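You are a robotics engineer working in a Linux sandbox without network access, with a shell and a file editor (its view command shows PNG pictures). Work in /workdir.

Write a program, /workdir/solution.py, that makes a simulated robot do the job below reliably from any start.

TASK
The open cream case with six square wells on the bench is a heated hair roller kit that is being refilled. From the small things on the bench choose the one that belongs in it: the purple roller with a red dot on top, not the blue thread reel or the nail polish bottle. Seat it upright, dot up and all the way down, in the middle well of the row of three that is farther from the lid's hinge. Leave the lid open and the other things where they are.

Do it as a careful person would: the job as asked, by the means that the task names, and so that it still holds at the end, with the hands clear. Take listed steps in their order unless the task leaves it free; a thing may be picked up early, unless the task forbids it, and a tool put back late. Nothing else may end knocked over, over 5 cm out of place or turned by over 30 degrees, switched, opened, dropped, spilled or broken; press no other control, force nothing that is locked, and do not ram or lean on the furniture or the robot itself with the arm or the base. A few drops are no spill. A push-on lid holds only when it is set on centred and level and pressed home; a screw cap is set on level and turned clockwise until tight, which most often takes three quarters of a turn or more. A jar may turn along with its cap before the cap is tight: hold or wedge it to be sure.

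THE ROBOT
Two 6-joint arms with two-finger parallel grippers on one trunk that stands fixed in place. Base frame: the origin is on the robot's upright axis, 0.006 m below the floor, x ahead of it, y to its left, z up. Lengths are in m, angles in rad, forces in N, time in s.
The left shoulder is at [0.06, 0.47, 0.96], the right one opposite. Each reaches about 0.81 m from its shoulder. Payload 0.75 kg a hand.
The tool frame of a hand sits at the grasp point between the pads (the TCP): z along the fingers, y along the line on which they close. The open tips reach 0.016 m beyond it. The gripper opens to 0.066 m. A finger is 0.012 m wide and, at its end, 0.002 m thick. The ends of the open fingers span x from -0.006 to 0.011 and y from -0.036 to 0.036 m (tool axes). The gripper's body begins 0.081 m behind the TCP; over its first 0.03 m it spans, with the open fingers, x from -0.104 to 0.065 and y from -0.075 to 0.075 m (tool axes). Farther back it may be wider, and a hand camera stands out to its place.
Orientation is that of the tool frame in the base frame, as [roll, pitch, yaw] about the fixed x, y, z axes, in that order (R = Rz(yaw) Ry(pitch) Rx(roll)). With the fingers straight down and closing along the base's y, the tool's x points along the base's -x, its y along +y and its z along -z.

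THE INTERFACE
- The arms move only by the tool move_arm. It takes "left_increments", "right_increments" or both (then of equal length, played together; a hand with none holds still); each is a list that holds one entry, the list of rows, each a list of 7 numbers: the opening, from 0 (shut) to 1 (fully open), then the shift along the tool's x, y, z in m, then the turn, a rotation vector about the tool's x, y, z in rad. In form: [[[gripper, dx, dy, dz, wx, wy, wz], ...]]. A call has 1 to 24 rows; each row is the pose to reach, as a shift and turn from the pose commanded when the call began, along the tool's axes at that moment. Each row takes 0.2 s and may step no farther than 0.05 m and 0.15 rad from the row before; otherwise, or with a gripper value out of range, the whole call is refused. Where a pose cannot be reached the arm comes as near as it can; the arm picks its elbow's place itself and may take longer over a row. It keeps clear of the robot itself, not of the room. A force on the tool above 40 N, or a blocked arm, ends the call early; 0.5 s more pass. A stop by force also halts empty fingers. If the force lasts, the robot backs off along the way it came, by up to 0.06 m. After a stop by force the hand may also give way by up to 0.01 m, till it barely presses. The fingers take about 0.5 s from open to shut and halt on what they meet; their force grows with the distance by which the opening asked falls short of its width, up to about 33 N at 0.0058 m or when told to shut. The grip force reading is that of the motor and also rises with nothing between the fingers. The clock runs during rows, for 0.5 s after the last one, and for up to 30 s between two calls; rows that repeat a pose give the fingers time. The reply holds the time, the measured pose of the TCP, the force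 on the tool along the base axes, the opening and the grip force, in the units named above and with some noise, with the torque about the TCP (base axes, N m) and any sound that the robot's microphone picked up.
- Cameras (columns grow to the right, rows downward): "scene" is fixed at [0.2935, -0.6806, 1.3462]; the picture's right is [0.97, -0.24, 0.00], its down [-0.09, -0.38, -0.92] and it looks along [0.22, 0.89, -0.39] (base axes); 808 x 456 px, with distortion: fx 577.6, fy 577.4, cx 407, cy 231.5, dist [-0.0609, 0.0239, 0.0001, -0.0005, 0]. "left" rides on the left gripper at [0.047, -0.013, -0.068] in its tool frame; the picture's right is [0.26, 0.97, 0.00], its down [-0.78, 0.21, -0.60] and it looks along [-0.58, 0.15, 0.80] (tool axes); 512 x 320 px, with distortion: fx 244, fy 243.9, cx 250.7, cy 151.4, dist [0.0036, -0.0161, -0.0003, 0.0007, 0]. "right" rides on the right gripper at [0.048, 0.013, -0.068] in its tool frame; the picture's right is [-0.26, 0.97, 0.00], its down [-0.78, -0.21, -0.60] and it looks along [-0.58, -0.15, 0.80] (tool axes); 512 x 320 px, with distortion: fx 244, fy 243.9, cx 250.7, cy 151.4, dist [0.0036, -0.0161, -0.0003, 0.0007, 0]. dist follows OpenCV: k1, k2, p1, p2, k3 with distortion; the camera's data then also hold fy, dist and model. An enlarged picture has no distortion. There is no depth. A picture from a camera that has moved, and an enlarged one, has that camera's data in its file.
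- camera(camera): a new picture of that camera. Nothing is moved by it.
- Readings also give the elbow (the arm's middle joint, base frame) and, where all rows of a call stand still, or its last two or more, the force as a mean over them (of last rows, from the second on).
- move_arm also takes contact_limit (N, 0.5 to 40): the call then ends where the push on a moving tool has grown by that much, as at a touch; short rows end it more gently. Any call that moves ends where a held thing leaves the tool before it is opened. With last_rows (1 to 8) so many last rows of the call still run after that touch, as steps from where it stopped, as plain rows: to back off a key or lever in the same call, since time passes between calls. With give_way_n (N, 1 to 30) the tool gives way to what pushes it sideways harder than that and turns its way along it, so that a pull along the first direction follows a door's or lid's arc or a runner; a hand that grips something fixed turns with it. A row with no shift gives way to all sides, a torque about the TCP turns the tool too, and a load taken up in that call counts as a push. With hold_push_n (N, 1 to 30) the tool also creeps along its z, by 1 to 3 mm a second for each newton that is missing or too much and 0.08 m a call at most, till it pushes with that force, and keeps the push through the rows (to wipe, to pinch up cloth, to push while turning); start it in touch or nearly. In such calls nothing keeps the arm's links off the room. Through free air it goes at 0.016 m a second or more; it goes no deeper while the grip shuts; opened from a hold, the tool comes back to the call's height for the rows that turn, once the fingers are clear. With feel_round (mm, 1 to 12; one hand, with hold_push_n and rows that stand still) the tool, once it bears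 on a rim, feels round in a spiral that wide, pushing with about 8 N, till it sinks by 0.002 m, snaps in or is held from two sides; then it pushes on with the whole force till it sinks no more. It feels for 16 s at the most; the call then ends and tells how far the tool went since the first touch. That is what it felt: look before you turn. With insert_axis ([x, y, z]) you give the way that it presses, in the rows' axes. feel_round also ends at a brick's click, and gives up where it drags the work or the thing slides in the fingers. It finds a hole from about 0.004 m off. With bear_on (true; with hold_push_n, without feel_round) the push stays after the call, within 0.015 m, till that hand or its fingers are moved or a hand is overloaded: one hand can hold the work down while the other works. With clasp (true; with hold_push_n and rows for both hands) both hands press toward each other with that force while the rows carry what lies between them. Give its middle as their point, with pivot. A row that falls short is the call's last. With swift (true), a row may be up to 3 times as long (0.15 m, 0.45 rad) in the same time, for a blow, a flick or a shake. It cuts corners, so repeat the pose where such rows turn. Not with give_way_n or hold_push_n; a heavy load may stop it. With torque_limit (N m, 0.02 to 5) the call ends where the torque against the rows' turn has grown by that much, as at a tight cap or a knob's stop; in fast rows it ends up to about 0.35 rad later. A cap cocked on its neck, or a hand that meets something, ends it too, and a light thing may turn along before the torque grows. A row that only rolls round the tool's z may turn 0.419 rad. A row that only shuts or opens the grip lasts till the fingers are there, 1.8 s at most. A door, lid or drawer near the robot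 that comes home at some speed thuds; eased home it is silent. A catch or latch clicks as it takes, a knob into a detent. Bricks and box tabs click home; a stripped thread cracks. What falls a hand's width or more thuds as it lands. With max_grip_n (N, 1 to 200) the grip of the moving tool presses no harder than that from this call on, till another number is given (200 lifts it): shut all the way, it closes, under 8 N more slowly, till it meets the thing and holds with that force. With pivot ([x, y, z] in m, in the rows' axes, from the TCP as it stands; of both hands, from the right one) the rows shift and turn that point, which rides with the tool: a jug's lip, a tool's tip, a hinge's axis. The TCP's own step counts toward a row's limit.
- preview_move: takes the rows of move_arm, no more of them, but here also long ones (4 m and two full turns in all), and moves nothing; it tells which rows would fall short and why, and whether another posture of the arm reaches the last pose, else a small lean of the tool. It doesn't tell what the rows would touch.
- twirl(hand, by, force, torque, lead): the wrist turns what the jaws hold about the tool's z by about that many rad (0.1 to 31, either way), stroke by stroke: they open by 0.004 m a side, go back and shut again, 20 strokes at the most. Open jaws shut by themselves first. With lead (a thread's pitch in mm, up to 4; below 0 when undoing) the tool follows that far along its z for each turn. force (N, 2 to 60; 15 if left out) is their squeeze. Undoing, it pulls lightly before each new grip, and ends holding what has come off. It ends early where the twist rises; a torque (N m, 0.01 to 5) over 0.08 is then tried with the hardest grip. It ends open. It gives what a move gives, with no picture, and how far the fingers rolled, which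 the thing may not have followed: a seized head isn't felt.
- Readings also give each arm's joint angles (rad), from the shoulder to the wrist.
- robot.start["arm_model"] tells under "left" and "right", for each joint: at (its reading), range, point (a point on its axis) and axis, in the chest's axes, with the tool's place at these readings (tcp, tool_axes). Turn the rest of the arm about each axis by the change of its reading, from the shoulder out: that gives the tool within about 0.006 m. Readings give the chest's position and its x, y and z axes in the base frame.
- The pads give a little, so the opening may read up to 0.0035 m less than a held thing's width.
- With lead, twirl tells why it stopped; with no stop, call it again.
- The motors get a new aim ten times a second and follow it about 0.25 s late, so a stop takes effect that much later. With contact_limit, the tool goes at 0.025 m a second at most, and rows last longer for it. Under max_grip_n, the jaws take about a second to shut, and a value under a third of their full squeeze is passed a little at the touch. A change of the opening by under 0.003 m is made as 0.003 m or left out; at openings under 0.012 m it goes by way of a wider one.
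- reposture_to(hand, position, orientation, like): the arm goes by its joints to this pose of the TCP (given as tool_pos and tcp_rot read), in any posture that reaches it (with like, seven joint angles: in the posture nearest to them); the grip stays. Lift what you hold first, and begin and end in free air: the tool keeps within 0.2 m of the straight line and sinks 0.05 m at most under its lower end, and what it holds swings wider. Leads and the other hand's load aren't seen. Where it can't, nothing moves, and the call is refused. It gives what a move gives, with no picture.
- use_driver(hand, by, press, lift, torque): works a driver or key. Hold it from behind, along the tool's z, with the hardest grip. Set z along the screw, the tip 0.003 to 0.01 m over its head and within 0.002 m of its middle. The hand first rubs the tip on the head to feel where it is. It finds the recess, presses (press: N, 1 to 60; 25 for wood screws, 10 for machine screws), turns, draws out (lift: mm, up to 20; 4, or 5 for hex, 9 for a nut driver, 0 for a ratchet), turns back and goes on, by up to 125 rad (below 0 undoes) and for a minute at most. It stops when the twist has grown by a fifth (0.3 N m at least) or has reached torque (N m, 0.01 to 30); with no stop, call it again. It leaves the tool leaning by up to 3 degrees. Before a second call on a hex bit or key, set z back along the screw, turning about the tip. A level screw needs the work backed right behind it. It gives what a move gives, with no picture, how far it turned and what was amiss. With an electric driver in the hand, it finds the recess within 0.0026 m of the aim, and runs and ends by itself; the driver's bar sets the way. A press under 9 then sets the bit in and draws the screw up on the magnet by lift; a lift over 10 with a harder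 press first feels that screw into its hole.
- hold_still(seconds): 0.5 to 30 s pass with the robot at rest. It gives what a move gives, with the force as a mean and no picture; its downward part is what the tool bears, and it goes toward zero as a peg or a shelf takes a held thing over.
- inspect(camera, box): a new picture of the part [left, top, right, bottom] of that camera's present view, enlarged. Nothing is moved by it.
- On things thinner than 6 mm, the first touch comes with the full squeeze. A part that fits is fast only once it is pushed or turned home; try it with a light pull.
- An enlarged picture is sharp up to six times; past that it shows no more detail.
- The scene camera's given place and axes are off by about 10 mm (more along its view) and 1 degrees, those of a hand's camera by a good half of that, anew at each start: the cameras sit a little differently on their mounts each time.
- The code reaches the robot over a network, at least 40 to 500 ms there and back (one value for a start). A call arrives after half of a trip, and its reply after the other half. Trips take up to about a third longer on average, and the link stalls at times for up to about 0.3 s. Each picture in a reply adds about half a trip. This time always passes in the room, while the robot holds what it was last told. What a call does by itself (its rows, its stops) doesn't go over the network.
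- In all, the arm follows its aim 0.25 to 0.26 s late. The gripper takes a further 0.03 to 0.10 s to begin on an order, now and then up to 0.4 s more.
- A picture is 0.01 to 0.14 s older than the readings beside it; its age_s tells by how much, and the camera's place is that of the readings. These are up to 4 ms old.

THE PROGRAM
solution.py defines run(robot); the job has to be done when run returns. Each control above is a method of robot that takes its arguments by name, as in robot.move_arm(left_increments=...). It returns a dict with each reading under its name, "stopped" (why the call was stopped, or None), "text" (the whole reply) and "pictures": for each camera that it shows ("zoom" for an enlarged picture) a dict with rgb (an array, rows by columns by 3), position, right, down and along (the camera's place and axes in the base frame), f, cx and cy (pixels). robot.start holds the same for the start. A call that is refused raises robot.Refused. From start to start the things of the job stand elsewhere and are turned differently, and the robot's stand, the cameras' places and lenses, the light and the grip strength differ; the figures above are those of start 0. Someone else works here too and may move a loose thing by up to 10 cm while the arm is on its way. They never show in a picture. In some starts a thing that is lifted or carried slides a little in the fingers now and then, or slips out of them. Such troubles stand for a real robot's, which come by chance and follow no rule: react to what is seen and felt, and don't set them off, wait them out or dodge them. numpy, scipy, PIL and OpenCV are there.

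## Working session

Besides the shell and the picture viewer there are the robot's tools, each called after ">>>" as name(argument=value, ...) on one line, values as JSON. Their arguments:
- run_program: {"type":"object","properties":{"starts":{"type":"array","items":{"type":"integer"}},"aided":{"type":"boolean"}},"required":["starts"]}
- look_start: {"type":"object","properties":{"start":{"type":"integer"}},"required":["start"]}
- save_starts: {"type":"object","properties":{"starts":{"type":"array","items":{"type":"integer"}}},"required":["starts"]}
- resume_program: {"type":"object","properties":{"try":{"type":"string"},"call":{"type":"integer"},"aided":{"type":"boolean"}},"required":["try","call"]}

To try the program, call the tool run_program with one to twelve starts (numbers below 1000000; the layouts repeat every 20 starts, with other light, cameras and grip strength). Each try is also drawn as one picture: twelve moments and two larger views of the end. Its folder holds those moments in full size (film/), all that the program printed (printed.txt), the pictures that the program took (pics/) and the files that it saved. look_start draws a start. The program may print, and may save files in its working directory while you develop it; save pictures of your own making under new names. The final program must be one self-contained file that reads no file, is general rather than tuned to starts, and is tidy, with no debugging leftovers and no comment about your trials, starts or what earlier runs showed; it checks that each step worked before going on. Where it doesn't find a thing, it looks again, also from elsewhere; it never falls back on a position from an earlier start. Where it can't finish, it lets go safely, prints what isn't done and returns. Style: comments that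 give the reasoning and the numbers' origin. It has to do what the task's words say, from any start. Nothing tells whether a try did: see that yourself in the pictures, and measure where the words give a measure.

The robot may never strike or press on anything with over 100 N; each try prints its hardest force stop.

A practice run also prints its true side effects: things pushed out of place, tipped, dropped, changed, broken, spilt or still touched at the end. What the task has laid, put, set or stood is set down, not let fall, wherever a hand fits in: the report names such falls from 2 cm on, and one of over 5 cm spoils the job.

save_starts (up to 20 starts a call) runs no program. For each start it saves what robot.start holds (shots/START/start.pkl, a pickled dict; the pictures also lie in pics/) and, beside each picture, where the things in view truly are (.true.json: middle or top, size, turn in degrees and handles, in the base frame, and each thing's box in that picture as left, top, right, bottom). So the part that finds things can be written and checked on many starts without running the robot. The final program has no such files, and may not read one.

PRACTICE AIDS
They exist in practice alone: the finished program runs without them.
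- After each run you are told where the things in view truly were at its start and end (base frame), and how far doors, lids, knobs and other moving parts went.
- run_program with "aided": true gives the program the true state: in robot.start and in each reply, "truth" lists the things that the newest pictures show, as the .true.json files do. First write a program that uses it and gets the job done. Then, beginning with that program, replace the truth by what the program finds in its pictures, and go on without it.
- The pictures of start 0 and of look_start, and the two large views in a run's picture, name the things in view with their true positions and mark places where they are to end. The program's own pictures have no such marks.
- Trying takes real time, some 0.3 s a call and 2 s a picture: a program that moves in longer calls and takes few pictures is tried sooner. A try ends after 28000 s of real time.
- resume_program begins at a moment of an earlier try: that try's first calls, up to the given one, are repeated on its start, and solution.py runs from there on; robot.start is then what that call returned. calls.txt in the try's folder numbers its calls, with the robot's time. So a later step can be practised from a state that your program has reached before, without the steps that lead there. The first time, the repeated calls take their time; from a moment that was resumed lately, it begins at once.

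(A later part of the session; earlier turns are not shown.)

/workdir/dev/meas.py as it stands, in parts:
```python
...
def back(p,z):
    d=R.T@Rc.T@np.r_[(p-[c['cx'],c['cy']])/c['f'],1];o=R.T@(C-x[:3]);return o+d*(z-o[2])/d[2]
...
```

View /workdir/dev/a.png

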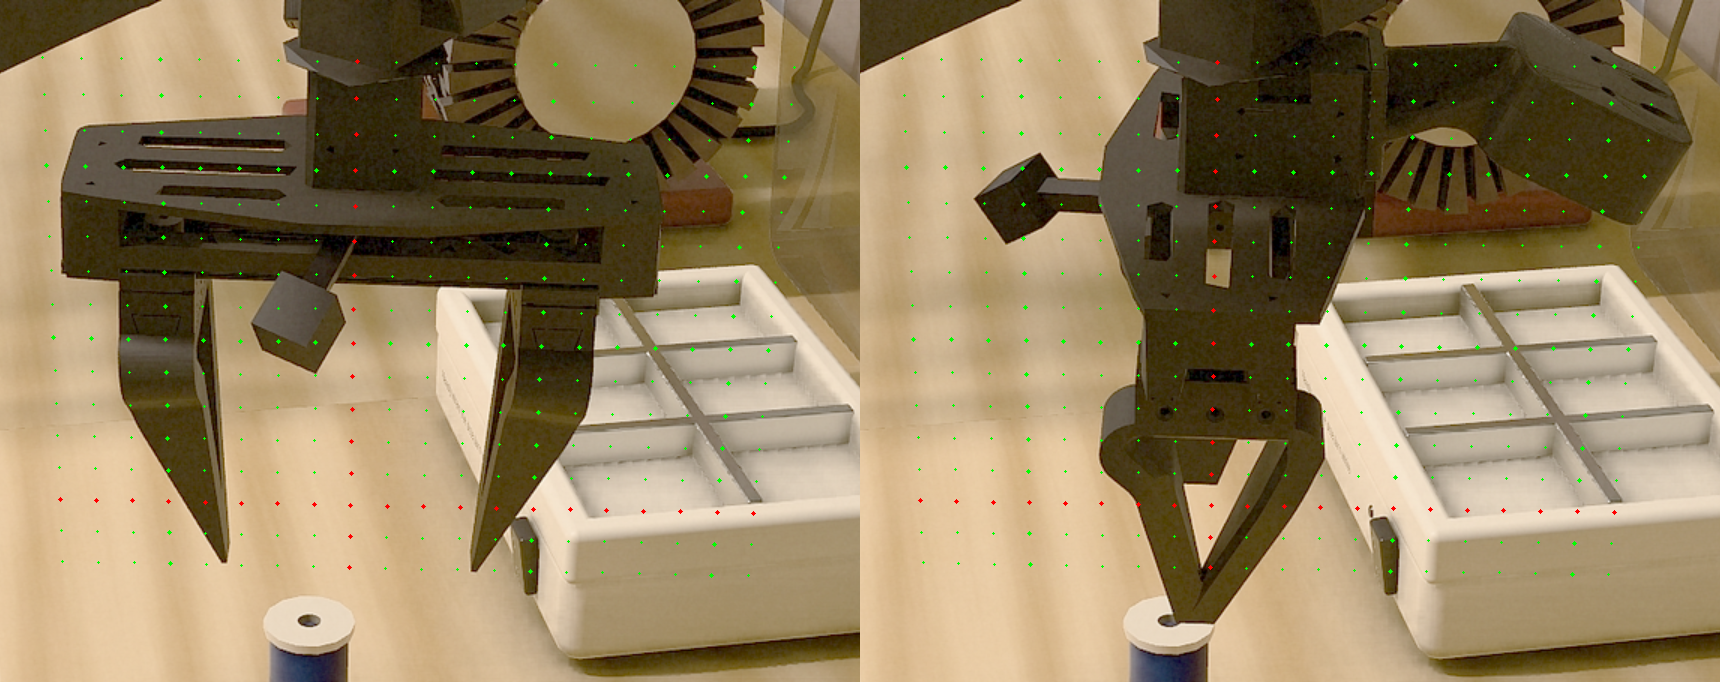

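```bash
cd /workdir; mkdir -p src; cat > src/a_head.py <<'E'
"""Seat the purple hair roller in the front middle well of the heated roller case.

The scene camera gives the layout; the hand cameras give the fine positions. The
arms' readings are some millimetres and degrees off, so each fine move is worked
out within one picture: roller against fingertips, or roller against well. Where
the arm next to the case cannot reach the roller, the other arm first stands it
on a free spot between them.

Lengths are in m and angles in rad.
"""
from dataclasses import dataclass

import cv2
import numpy as np
from scipy.spatial.transform import Rotation

UP = np.array([0.0, 0.0, 1.0])
DEG = np.pi / 180

# The shapes below were measured in enlarged pictures.
# Roller frame: origin in the middle of the foot, z toward the dot.
ROLLER_HEIGHT = 0.064
ROLLER_RADIUS = 0.021       # of the two flanges
ROLLER_WAIST = 0.0187       # mean radius of the ribbed body
FLANGE = 0.004              # thickness
DOT_RADIUS = 0.006
# Case frame: origin in the middle at the rim's height, x toward the hinge, z up.
CASE_HALF = np.array([0.070, 0.100])
CASE_HEIGHT = 0.058
RIM_WIDTH = 0.010
RIM_ROUNDING = 0.003
STRIP_HALF = 0.0025         # the metal strips on the dividers, at x = 0 and y = +-STRIP_Y
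STRIP_Y = 0.030
WELL_DEPTH = 0.014
WELL = np.array([-0.031, 0.0, -WELL_DEPTH])     # floor of the middle well away from the hinge
FULL_OPENING = 0.066


class Trouble(Exception):
    """A step did not work; the text says which."""


# ---------------------------------------------------------------- geometry

def unit(v):
    return v / np.maximum(np.linalg.norm(v, axis=-1, keepdims=True), 1e-12)


def turn(rotvec):
    return Rotation.from_rotvec(rotvec).as_matrix()


def rotvec_of(rot):
    return Rotation.from_matrix(rot).as_rotvec()


def angle_between(a, b):
    return float(np.arctan2(np.linalg.norm(np.cross(a, b)), np.dot(a, b)))


def turn_onto(a, b):
    """The smallest rotation that takes direction a to direction b."""
    return turn(unit(np.cross(a, b)) * angle_between(a, b))


def bearing(v):
    return float(np.arctan2(v[1], v[0]))


@dataclass
class Pose:
    """A frame: its origin and its axes (the columns of rot) in a parent frame."""
    pos: np.ndarray
    rot: np.ndarray

    def __call__(self, points):
        return np.asarray(points) @ self.rot.T + self.pos

    def __matmul__(self, child):
        return Pose(self(child.pos), self.rot @ child.rot)

    @property
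    def z(self):
        return self.rot[:, 2]

    def inverse(self):
        return Pose(-self.pos @ self.rot, self.rot.T)

    def shifted(self, by):
        return Pose(self.pos + by, self.rot)

    def toward(self, goal, share):
        return Pose(self.pos + share * (goal.pos - self.pos),
                    turn(share * rotvec_of(goal.rot @ self.rot.T)) @ self.rot)

    def gap(self, other):
        """Distance and angle to another pose."""
        return (np.linalg.norm(other.pos - self.pos),
                np.linalg.norm(rotvec_of(other.rot @ self.rot.T)))


def hand_rot(heading, tilt):
    """Fingers leaning from straight down toward the heading; they close along a level line."""
    return turn(heading * UP) @ turn([0.0, np.pi - tilt, 0.0])


E
cat > src/c_arm.py <<'E'
# ---------------------------------------------------------------- arms

class Arm:
    """One arm: its kinematics, its last readings, and moves that allow for joint friction."""

    # A joint rests this far behind its command, on the side that it came from (from the
    # readings after reversals). At the shoulder that makes 25 mm of dead travel at the tool.
    LAG = np.array([0.0025, 0.017, 0.007, 0.001, 0.004, 0.002])

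    def __init__(self, robot, side):
        self.robot, self.side = robot, side
        model = robot.start["arm_model"][side]
        chest = Pose(np.array(robot.start["chest position"]), np.array(robot.start["chest axes"]).T)
        self.real = [j for j, axis in enumerate(model["axis"]) if np.any(axis)]
        self.zero = np.array(model["at"])[self.real]
        self.limits = np.array(model["range"])[self.real]
        self.points = chest(np.array(model["point"])[self.real])
        self.axes = unit(np.array(model["axis"])[self.real] @ chest.rot.T)
        self.tool = chest @ Pose(np.array(model["tcp"]), turn(rotvec_of(np.array(model["tool_axes"]).T)))
        self.shoulder = self.points[1]
        self.hand_length = np.linalg.norm(self.tool.pos - self.points[4])
        self.lag = np.zeros(6)
        self.asked_opening = FULL_OPENING
        self.read(robot.start)
        self.home = self.pose

    def read(self, reply):
        self.pose = Pose(np.array(reply[self.side + "_tool_pos"]),
                         Rotation.from_euler("xyz", reply[self.side + "_tcp_rot"]).as_matrix())
        # The pose is read more finely than the joints, so they are derived from it.
        self.joints = self.solve(self.pose, np.array(reply[self.side + "_joint angles"])[self.real])
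        self.opening = reply[self.side + "_opening"]

    def forward(self, joints):
        """The tool's pose and Jacobian at these joint angles."""
        link, axes, points = Pose(np.zeros(3), np.eye(3)), [], []
        for rot, point, axis in zip(turn(self.axes * (joints - self.zero)[:, None]), self.points, self.axes):
            axes.append(link.rot @ axis)
            points.append(link(point))
            link = link @ Pose(point - rot @ point, rot)
        tool = link @ self.tool
        return tool, np.hstack([np.cross(axes, tool.pos - points), axes]).T

    def solve(self, goal, joints):
        """Joint angles near the given ones that bring the tool to the goal, or close to it."""
        for _ in range(30):
            tool, jacobian = self.forward(joints)
            error = np.r_[goal.pos - tool.pos, rotvec_of(goal.rot @ tool.rot.T)]
            if np.abs(error).max() < 2e-5:
                break
            step = np.linalg.solve(jacobian.T @ jacobian + 1e-5 * np.eye(6), jacobian.T @ error)
            joints = joints + step * min(1.0, 0.3 / np.abs(step).max())
        return joints

    def stretch(self, pose):
        """Distance from the shoulder to the wrist with the tool at this pose."""
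        return np.linalg.norm(pose.pos - self.hand_length * pose.z - self.shoulder)

    def heading_to(self, point):
        return bearing(point - self.shoulder)

    def send(self, steps):
        """Play poses given in the frame of the present command; returns why it stopped, if it did."""
        rows = [[self.asked_opening / FULL_OPENING, *map(float, step.pos), *map(float, rotvec_of(step.rot))]
                for step in steps]
        reply = self.robot.move_arm(**{self.side + "_increments": [rows]})
        self.read(reply)
        return reply["stopped"]

    def grip(self, opening):
        self.asked_opening = opening
        self.send([Pose(np.zeros(3), np.eye(3))])

    def move(self, *goals, step=0.025):
        """Go straight from goal to goal, `step` a row, leading each joint by its lag."""
        path = [self.pose]
        for goal in goals:
            distance, angle = path[-1].gap(goal)
            count = int(max(distance / step, angle / (4 * step))) + 1
            path += [path[-1].toward(goal, (k + 1) / count) for k in range(count)]
        path.insert(-1, path[-2].toward(path[-1], 0.7))     # ease in, so that the arm does not swing on

        joints, lag, run = self.joints, self.lag, np.zeros(6)
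        aims = [joints + lag]
        for pose in path[1:]:
            change = self.solve(pose, joints) - joints
            joints = joints + change
            run = np.where(run * change < 0, 0.0, run) + change     # travel since the last reversal
            lag = np.where(np.abs(run) > 0.001, np.sign(run) * self.LAG, lag)
            # Taking up the lag may make a row longer than the 0.05 m and 0.15 rad allowed.
            distance, angle = self.forward(aims[-1])[0].gap(self.forward(joints + lag)[0])
            count = int(max(distance / 0.042, angle / 0.135)) + 1
            aims += list(np.linspace(aims[-1], joints + lag, count + 1)[1:])

        commands = [self.forward(aim)[0] for aim in aims]
        for first in range(0, len(commands) - 1, 24):
            origin = commands[first].inverse()
            stopped = self.send([origin @ command for command in commands[first + 1:first + 25]])
            if stopped:
                self.lag = np.zeros(6)
                raise Trouble(f"the {self.side} arm was stopped: {stopped}")
        # After a long run a joint surely trails by its whole lag; otherwise the reading tells.
        self.lag = np.where(np.abs(run) > 3 * self.LAG, lag,
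                            np.clip(aims[-1] - self.joints, -self.LAG, self.LAG))


E
cat > src/d_plan.py <<'E'
# ---------------------------------------------------------------- planning

PAD = np.array([0.002, 0.0, 0.006])     # middle of the pads in the tool frame
APPROACH = 0.06     # a grasp starts this far back along the fingers: the tips are then above the roller
# The arm is 0.606 m long to the wrist. The straighter it is, the larger a force its
# friction feigns; near the second figure that alone comes close to the 40 N stop.
EASY_STRETCH, MAX_STRETCH = 0.555, 0.585


def hand_points(side, opening):
    """Points on the edges of the hand's parts, in the tool frame."""
    def block(front, back):
        """A block from one rectangle (x0, x1, y0, y1, z) to another."""
        points = []
        for x0, x1, y0, y1, z in np.linspace(front, back, int(abs(front[4] - back[4]) / 0.012) + 2):
            points += [(x, y, z) for x in np.linspace(x0, x1, int((x1 - x0) / 0.02) + 2)
                       for y in np.linspace(y0, y1, int((y1 - y0) / 0.02) + 2)]
        return np.array(points)

    y = opening / 2
    knuckle = (-0.026, 0.026, y + 0.003, y + 0.026, -0.038)
    finger = np.vstack([block((-0.003, 0.011, y, y + 0.003, 0.016), knuckle),
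                        block(knuckle, (-0.020, 0.020, y + 0.003, y + 0.026, -0.068))])
    rail = block((-0.020, 0.020, -0.075, 0.075, -0.068), (-0.028, 0.028, -0.075, 0.075, -0.090))
    camera = block((0.042, 0.064, 0.003, 0.026, -0.066), (0.042, 0.064, 0.003, 0.026, -0.089))
    bracket = block((-0.110, -0.070, -0.022, 0.022, -0.081), (-0.118, -0.070, -0.022, 0.022, -0.115))
    wrist = block((-0.025, 0.025, -0.025, 0.025, -0.150), (-0.030, 0.030, -0.030, 0.030, -0.160))
    mirror = np.array([1, -1, 1])
    return np.vstack([finger, finger * mirror, rail, camera * mirror if side == "left" else camera,
                      bracket, wrist])


def box_distance(points, low, high):
    """Distance of points from a box, negative inside."""
    beyond = np.maximum(np.subtract(low, points), np.subtract(points, high))
    return np.linalg.norm(np.maximum(beyond, 0), axis=-1) + np.minimum(beyond.max(axis=-1), 0)


@dataclass
class Layout:
    """What stands on the bench: the case, and the feet of the other small things by name."""
    case: Pose
    others: dict

    # Radius and height of the upright cylinders that make up each small thing.
    SHAPES = {"reel": [(0.015, 0.040)], "bottle": [(0.018, 0.034), (0.008, 0.066)]}

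    @property
    def bench(self):
        return self.case.pos[2] - CASE_HEIGHT

    def clearance(self, points):
        """How near any of the points comes to the bench or to a thing on it."""
        local = self.case.inverse()(points)
        x, y = CASE_HALF
        gaps = [points[:, 2] - self.bench,
                box_distance(local, (-x - 0.01, -y, -CASE_HEIGHT), (x, y, 0)),  # with the switch
                box_distance(local, (x - 0.01, -y, -0.02), (x + 0.1, y, 0.15))]  # the open lid
        for name, foot in self.others.items():
            around = np.c_[np.linalg.norm(points[:, :2] - foot[:2], axis=1), points[:, 2] - self.bench]
            gaps += [box_distance(around, (-1, -1), shape) for shape in self.SHAPES[name]]
        return min(gap.min() for gap in gaps)


@dataclass
class Grasp:
    """How a hand holds the standing roller, and what that costs."""
    heading: float
    tilt: float
    height: float   # of the pads above the roller's foot
    opening: float  # of the fingers on their way in and out
    cost: float = 0.0

    def at(self, foot):
        rot = hand_rot(self.heading, self.tilt)
        return Pose(foot + self.height * UP - rot @ PAD, rot)


def backed_off(pose, distance):
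    """The pose drawn back and up, steeply enough that a flat hand rises too."""
    return pose.shifted(distance * unit(0.5 * UP - pose.z))


def stretch_cost(arm, pose):
    stretch = arm.stretch(pose)
    return np.inf if stretch > MAX_STRETCH else (max(stretch - EASY_STRETCH, 0) / 0.012) ** 2


def clearance_cost(layout, pose, points):
    """Grows as the hand, on its way in, comes within 25 mm of anything; under 4 mm is out."""
    gap = layout.clearance(np.vstack([backed_off(pose, back)(points) for back in (0, 0.02, 0.04, APPROACH)]))
    return np.inf if gap < 0.004 else (max(0.025 - gap, 0) / 0.008) ** 2


def best_grasp(arm, layout, foot, tilts, heights=(0.038, 0.046), swings=np.arange(-60, 61, 10) * DEG,
               extra_cost=lambda grasp: 0.0):
    """The cheapest grasp of the roller standing at `foot`, or None.

    Best is a hand in the arm's own plane, tilted by about 30 degrees (its camera then
    sees the work well), wide open, and holding just above the roller's middle.
    """
    options = []
    for swing in swings:
        for tilt in tilts:
            for height in heights:
                for opening in (FULL_OPENING, 0.056):
                    grasp = Grasp(arm.heading_to(foot) + swing, tilt, height, opening)
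                    grasp.cost = ((swing * np.sin(tilt + 10 * DEG) / (20 * DEG)) ** 2
                                  + ((tilt - 30 * DEG) / (20 * DEG)) ** 2
                                  + 0.7 * (height > 0.04) + 0.7 * (opening < FULL_OPENING)
                                  + stretch_cost(arm, grasp.at(foot + 0.02 * UP)) + extra_cost(grasp))
                    options.append(grasp)
    shapes = {opening: hand_points(arm.side, opening) for opening in {grasp.opening for grasp in options}}
    best, least = None, np.inf
    for grasp in sorted(options, key=lambda option: option.cost):
        if grasp.cost >= least:
            break
        grasp.cost += clearance_cost(layout, grasp.at(foot), shapes[grasp.opening])
        if grasp.cost < least:
            best, least = grasp, grasp.cost
    return best


def seating_grasp(arm, layout, foot, **choices):
    """The best grasp whose tilt also reaches the well and keeps the hand off the open lid."""
    well = layout.case(WELL)

    def cost_at_well(grasp):
        above = Grasp(arm.heading_to(well), grasp.tilt, grasp.height, grasp.opening).at(well + 0.03 * UP)
        return stretch_cost(arm, above)

    return best_grasp(arm, layout, foot, np.arange(25, 51, 5) * DEG, extra_cost=cost_at_well, **choices)


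def relay_spot(helper, seater, layout, foot, grasp):
    """Where the helper should stand the roller for the seater, and its grasp there.

    The bench top is convex, so any place between things that stand on it is on it too.
    """
    corners = layout.case([(sx * CASE_HALF[0], sy * CASE_HALF[1], 0) for sx in (-1, 1) for sy in (-1, 1)])
    known = np.vstack([corners, foot, *layout.others.values()])[:, :2]
    hull = cv2.convexHull(known.astype(np.float32))
    swings = np.array([-20, 0, 20]) * DEG
    best, least = None, np.inf
    for x in np.arange(known[:, 0].min(), known[:, 0].max(), 0.015):
        for y in np.arange(known[:, 1].min(), known[:, 1].max(), 0.015):
            spot = np.array([x, y, layout.bench])
            room = layout.clearance(np.array([spot + 0.05 * UP]))
            if cv2.pointPolygonTest(hull, (x, y), True) < -0.01 or room < ROLLER_RADIUS + 0.02:
                continue
            take = seating_grasp(seater, layout, spot, swings=swings, heights=(0.038,))
            if take is None or take.cost >= least:
                continue
            put = best_grasp(helper, layout, spot, [grasp.tilt], [grasp.height], swings)
            if put is not None and take.cost + put.cost < least:
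                best, least = (spot, put), take.cost + put.cost
    return best, least


E
cat > dev/plantest.py <<'E'
import json,pickle,time,types,sys
exec(''.join(open(f'src/{n}.py').read() for n in('a_head','c_arm','d_plan')))
for i in range(20):
    th={}
    for c in ['scene','left','right']:
        for t in json.load(open(f'shots/{i}/pics/000_{c}.true.json'))['things']: th[t['name']]=t
    r=types.SimpleNamespace(start=pickle.load(open(f'shots/{i}/start.pkl','rb')))
    L,R=Arm(r,'left'),Arm(r,'right'); c=th['heated roller set']
    lay=Layout(Pose(np.array(c['centre'])+[0,0,.029],turn(UP*(c['yaw']+90)*DEG)),{'reel':np.array(th['thread reel']['centre']),'bottle':np.array(th['nail polish bottle']['centre'])})
    foot=np.array(th['hair roller']['centre'])-[0,0,.032]; t=time.time()
    f=lambda g,a,p:None if g is None else 'sw %d tilt %d h %.3f o %.3f cost %.1f'%(round((g.heading-a.heading_to(p))/DEG),round(g.tilt/DEG),g.height,g.opening,g.cost)
    d=seating_grasp(L,lay,foot); g=best_grasp(R,lay,foot,np.arange(10,71,5)*DEG,extra_cost=lambda g:(max(40*DEG-g.tilt,0)/(10*DEG))**2); (s,p),c=relay_spot(R,L,lay,foot,g)
    print(i,'direct',f(d,L,foot),'| fetch',f(g,R,foot),'| spot',lay.case.inverse()(s)[:2].round(3),f(p,R,s),'|',f(seating_grasp(L,lay,s),L,s),'%.1fs'%(time.time()-t))
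E
python3 dev/plantest.py
```

```text
0 direct None | fetch sw 0 tilt 35 h 0.038 o 0.066 cost 0.9 | spot [-0.141 -0.043] sw 0 tilt 35 h 0.038 o 0.066 cost 0.8 | sw -10 tilt 40 h 0.038 o 0.066 cost 0.7 0.4s
1 direct sw -20 tilt 45 h 0.046 o 0.056 cost 9.1 | fetch sw -20 tilt 35 h 0.046 o 0.066 cost 2.0 | spot [-0.143 -0.057] sw 0 tilt 35 h 0.046 o 0.066 cost 1.0 | sw -20 tilt 30 h 0.038 o 0.056 cost 1.4 1.0s
2 direct None | fetch sw 0 tilt 40 h 0.038 o 0.066 cost 0.3 | spot [-0.057 -0.199] sw 0 tilt 40 h 0.038 o 0.066 cost 0.3 | sw 0 tilt 45 h 0.038 o 0.066 cost 1.5 1.1s
3 direct sw 20 tilt 35 h 0.038 o 0.056 cost 6.7 | fetch sw -20 tilt 40 h 0.046 o 0.066 cost 4.3 | spot [-0.121 -0.163] sw 0 tilt 40 h 0.046 o 0.066 cost 3.3 | sw 0 tilt 35 h 0.038 o 0.056 cost 1.5 1.0s
4 direct None | fetch sw 0 tilt 40 h 0.038 o 0.066 cost 0.3 | spot [-0.145 -0.057] sw 20 tilt 40 h 0.038 o 0.066 cost 1.2 | sw -20 tilt 35 h 0.038 o 0.066 cost 1.2 0.6s
5 direct None | fetch sw 0 tilt 55 h 0.038 o 0.066 cost 2.2 | spot [-0.14  -0.056] sw 20 tilt 55 h 0.038 o 0.066 cost 5.3 | sw -10 tilt 30 h 0.038 o 0.066 cost 1.7 1.0s
6 direct sw -20 tilt 25 h 0.038 o 0.066 cost 0.4 | fetch sw 30 tilt 35 h 0.038 o 0.066 cost 1.8 | spot [-0.105 -0.181] sw -20 tilt 35 h 0.038 o 0.066 cost 2.1 | sw -20 tilt 30 h 0.038 o 0.056 cost 2.3 1.2s
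7 direct sw -30 tilt 40 h 0.046 o 0.066 cost 4.7 | fetch sw 20 tilt 35 h 0.038 o 0.066 cost 1.2 | spot [-0.146 -0.056] sw 20 tilt 35 h 0.038 o 0.066 cost 1.3 | sw -20 tilt 30 h 0.038 o 0.066 cost 0.8 1.4s
8 direct None | fetch sw 0 tilt 40 h 0.038 o 0.066 cost 0.3 | spot [-0.14  -0.047] sw 0 tilt 40 h 0.038 o 0.066 cost 1.9 | sw 0 tilt 35 h 0.038 o 0.066 cost 0.9 1.0s
9 direct None | fetch sw 0 tilt 40 h 0.038 o 0.066 cost 0.3 | spot [-0.145 -0.055] sw 20 tilt 40 h 0.038 o 0.066 cost 1.4 | sw -20 tilt 35 h 0.038 o 0.066 cost 0.9 0.8s
10 direct None | fetch sw 0 tilt 40 h 0.038 o 0.066 cost 0.3 | spot [-0.127 -0.027] sw -20 tilt 40 h 0.038 o 0.066 cost 1.5 | sw 30 tilt 25 h 0.038 o 0.066 cost 0.8 0.9s
11 direct None | fetch sw 0 tilt 55 h 0.038 o 0.066 cost 2.5 | spot [-0.124 -0.011] sw -20 tilt 55 h 0.038 o 0.066 cost 3.8 | sw 30 tilt 30 h 0.038 o 0.066 cost 1.2 0.9s
12 direct sw 0 tilt 50 h 0.046 o 0.066 cost 3.1 | fetch sw 0 tilt 40 h 0.038 o 0.066 cost 0.3 | spot [-0.049 -0.201] sw 0 tilt 40 h 0.038 o 0.066 cost 0.6 | sw 0 tilt 40 h 0.038 o 0.066 cost 0.3 1.4s
13 direct None | fetch sw 0 tilt 40 h 0.038 o 0.066 cost 0.3 | spot [-0.135 -0.034] sw 0 tilt 40 h 0.038 o 0.056 cost 1.6 | sw 0 tilt 40 h 0.038 o 0.066 cost 0.4 0.4s
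14 direct sw -20 tilt 30 h 0.046 o 0.056 cost 12.2 | fetch sw 20 tilt 35 h 0.038 o 0.066 cost 0.9 | spot [-0.138 -0.039] sw 0 tilt 35 h 0.038 o 0.056 cost 1.1 | sw 0 tilt 35 h 0.038 o 0.066 cost 0.2 0.8s
15 direct None | fetch sw 0 tilt 60 h 0.038 o 0.066 cost 4.1 | spot [-0.129 -0.023] sw 0 tilt 60 h 0.038 o 0.066 cost 6.1 | sw 10 tilt 35 h 0.038 o 0.066 cost 0.4 0.6s
16 direct sw -10 tilt 40 h 0.046 o 0.056 cost 4.7 | fetch sw -10 tilt 30 h 0.046 o 0.066 cost 2.3 | spot [-0.144 -0.055] sw 0 tilt 30 h 0.046 o 0.066 cost 0.9 | sw -20 tilt 35 h 0.038 o 0.066 cost 1.2 1.0s
17 direct None | fetch sw 10 tilt 40 h 0.038 o 0.066 cost 0.4 | spot [-0.137 -0.036] sw 0 tilt 40 h 0.038 o 0.066 cost 1.7 | sw 0 tilt 30 h 0.038 o 0.066 cost 0.1 0.6s
18 direct sw 30 tilt 45 h 0.038 o 0.056 cost 6.5 | fetch sw 20 tilt 35 h 0.038 o 0.066 cost 1.3 | spot [-0.144 -0.054] sw 0 tilt 35 h 0.038 o 0.066 cost 0.4 | sw -20 tilt 30 h 0.038 o 0.066 cost 1.0 0.8s
19 direct None | fetch sw 30 tilt 35 h 0.038 o 0.056 cost 2.4 | spot [-0.143 -0.044] sw 0 tilt 35 h 0.038 o 0.066 cost 0.5 | sw 0 tilt 35 h 0.038 o 0.066 cost 0.2 0.8s
```

```bash
cd /workdir; sed -i 's/unit(0.5 \* UP - pose.z)/unit(0.3 * UP - pose.z)/' src/d_plan.py; cat >> src/d_plan.py <<'E'
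def viewing_pose(arm, sight, layout, target, distance, swing=0.0):
    """A pose `distance` short of the target from which the hand's camera looks down on it.

    `sight` is the camera's line of sight in the tool frame; it runs through the TCP.
    """
    points = hand_points(arm.side, FULL_OPENING)
    for back in np.arange(distance, 0.45, 0.03):
        for tilt in np.arange(5, 31, 5) * DEG:
            rot = hand_rot(arm.heading_to(target) + swing, tilt)
            pose = Pose(target - back * rot @ sight, rot)
            if (arm.stretch(pose) < EASY_STRETCH and pose.pos[2] > layout.bench + 0.12
                    and layout.clearance(pose(points)) > 0.04):
                return pose
    raise Trouble(f"the {arm.side} hand cannot get a view of {target.round(2)}")


def roller_points():
    """Points round the roller, in its own frame."""
    angles = np.arange(12) * np.pi / 6
    return np.array([(ROLLER_RADIUS * np.cos(a), ROLLER_RADIUS * np.sin(a), z)
                     for a in angles for z in np.linspace(0, ROLLER_HEIGHT, 4)] + [(0, 0, 0)])


def carry_route(layout, points, start, end):
    """Waypoints from above `start` to above `end` for the hand and its load (`points`).

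    Going round things is preferred to going over them: a roller that slips out close
    to the bench stays on its foot.
    """
    best, most = None, -np.inf
    sideways = unit(np.cross(UP, end.pos - start.pos))
    for lift in (0.018, 0.035, 0.06, 0.085):
        first, last = start.shifted(lift * UP), end.shifted(lift * UP)
        needed = min(0.014, layout.clearance(first(points)), layout.clearance(last(points))) - 0.001
        for detour in (0, 0.03, -0.03, 0.06, -0.06, 0.09, -0.09):
            for share in (0.5, 0.75, 0.25):
                route = [first, first.toward(last, share).shifted(detour * sideways), last]
                gap = layout.clearance(np.vstack([a.toward(b, t)(points) for a, b in zip(route, route[1:])
                                                  for t in np.linspace(0, 1, int(a.gap(b)[0] / 0.01) + 2)]))
                if gap > needed:
                    return route
                if gap > most:
                    best, most = route, gap
    return best


E
cat > dev/aided_main.py <<'E'
import pickle
LOG=[]
def run(robot):
    try: job(robot)
    finally: pickle.dump(LOG,open('log.pkl','wb'))
def job(robot):
    T={t['name']:t for t in robot.start['truth']}
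    L,R=Arm(robot,'left'),Arm(robot,'right'); arms={'left':L,'right':R}; errs=[]
    def snap(cam,tag,box=None):
        r=robot.inspect(camera=cam,box=box) if box else robot.camera(camera=cam)
        T.update({t['name']:t for t in r['truth']}); a=arms.get(cam)
        LOG.append(dict(tag=tag,cam=cam,pic=list(r['pictures'].values())[0],truth=dict(T),tool=a and (a.pose.pos,a.pose.rot),opening=a and a.opening))
    def zoom(p,size,tag):
        c=robot.start['pictures']['scene']; Q=np.array([c['right'],c['down'],c['along']])@(p-c['position'])
        u,v=Q[:2]/Q[2]*c['f']+[c['cx'],c['cy']]; h=size/Q[2]*c['f']
        snap('scene',tag,[int(max(0,u-h)),int(max(0,v-h*.6)),int(min(808,u+h)),int(min(456,v+h*.6))])
    def foot(): return np.array(T['hair roller']['centre'])-[0,0,.032]
    def go(a,*p,**k):
        a.move(*p,**k); errs.append((a.pose.pos-p[-1].pos)*1000)
    c=T['heated roller set']
    lay=Layout(Pose(np.array(c['centre'])+[0,0,.029],turn(UP*(c['yaw']+90)*DEG)),{'reel':np.array(T['thread reel']['centre']),'bottle':np.array(T['nail polish bottle']['centre'])})
    sight={s:a.pose.rot.T@robot.start['pictures'][s]['along'] for s,a in arms.items()}
    zoom(lay.case.pos,.16,'scene_case'); zoom(foot()+.03*UP,.1,'scene_roller')
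    survey=viewing_pose(L,sight['left'],lay,lay.case.pos,.19)
    go(L,survey); snap('left','survey')
    def wait(a):
        h=a.heading_to(np.array([.5,0,0])); go(a,Pose(a.shoulder+[.3*np.cos(h),.3*np.sin(h),.11],hand_rot(h,10*DEG)))
    def plan(a):
        if a is L: return seating_grasp(L,lay,foot())
        return best_grasp(R,lay,foot(),np.arange(10,71,5)*DEG,extra_cost=lambda g:(max(40*DEG-g.tilt,0)/(10*DEG))**2)
    def choose():
        d=plan(L); return L if d is not None and d.cost<3.5 else R
    def pick(a):
        go(a,viewing_pose(a,sight[a.side],lay,foot()+.03*UP,.16)); snap(a.side,'look')
        for _ in range(3):
            f=foot(); g=plan(a)
            if g is None or choose() is not a: go(a,a.pose.shifted(.06*UP)); wait(a); return None
            a.asked_opening=g.opening
            go(a,backed_off(g.at(f),.1),backed_off(g.at(f),APPROACH)); snap(a.side,'pre')
            if np.linalg.norm(f-foot())<.01:
                go(a,g.at(f),step=.012); snap(a.side,'at')
                if np.linalg.norm(f-foot())<.01: break
                go(a,backed_off(g.at(f),.1))
            print('moved',f,foot())
        a.grip(0); snap(a.side,'shut'); print(a.side,'tilt',round(g.tilt/DEG),'open',a.opening,'shift',((foot()-f)*1000).round(),T['hair roller']['tilt'])
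        return g
    for _ in range(4):
        a=choose()
        if a is R: wait(L)
        g=pick(a)
        if g is None: continue
        if a is L: break
        (spot,put),_=relay_spot(R,L,lay,foot(),g)
        pts=np.vstack([hand_points('right',.042),R.pose.inverse()(roller_points()+foot())])
        route=carry_route(lay,pts,R.pose,put.at(spot)); print('lift',(route[0].pos-R.pose.pos)[2].round(3))
        go(R,*route); snap('right','carried')
        go(R,R.pose.shifted(UP*(lay.bench-foot()[2]-.002)),step=.008); snap('right','put')
        R.grip(put.opening); go(R,backed_off(R.pose,.11)); wait(R)
    well=lay.case(WELL); g.heading=L.heading_to(well)
    go(L,L.pose.shifted(.075*UP),g.at(well+.031*UP)); snap('left','hover')
    for h in (.022,.006,-.002):
        print('off',((foot()-well)*1000).round(),T['hair roller']['tilt'],end=' ')
        go(L,L.pose.shifted(well+h*UP-foot()),step=.008); snap('left','hover')
    print('off',((foot()-well)*1000).round(),T['hair roller']['tilt'])
    L.grip(FULL_OPENING); snap('left','released'); go(L,backed_off(L.pose,.07),survey); snap('left','final'); zoom(lay.case.pos,.16,'scene_final')
    print('END',((foot()-well)*1000).round(),T['hair roller']['tilt'],'max err',np.abs(errs).max(0).round(1),'rms',np.std(errs,0).round(1))
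E
cat src/a_head.py src/c_arm.py src/d_plan.py dev/aided_main.py > solution.py
```

```text
(no output)
```

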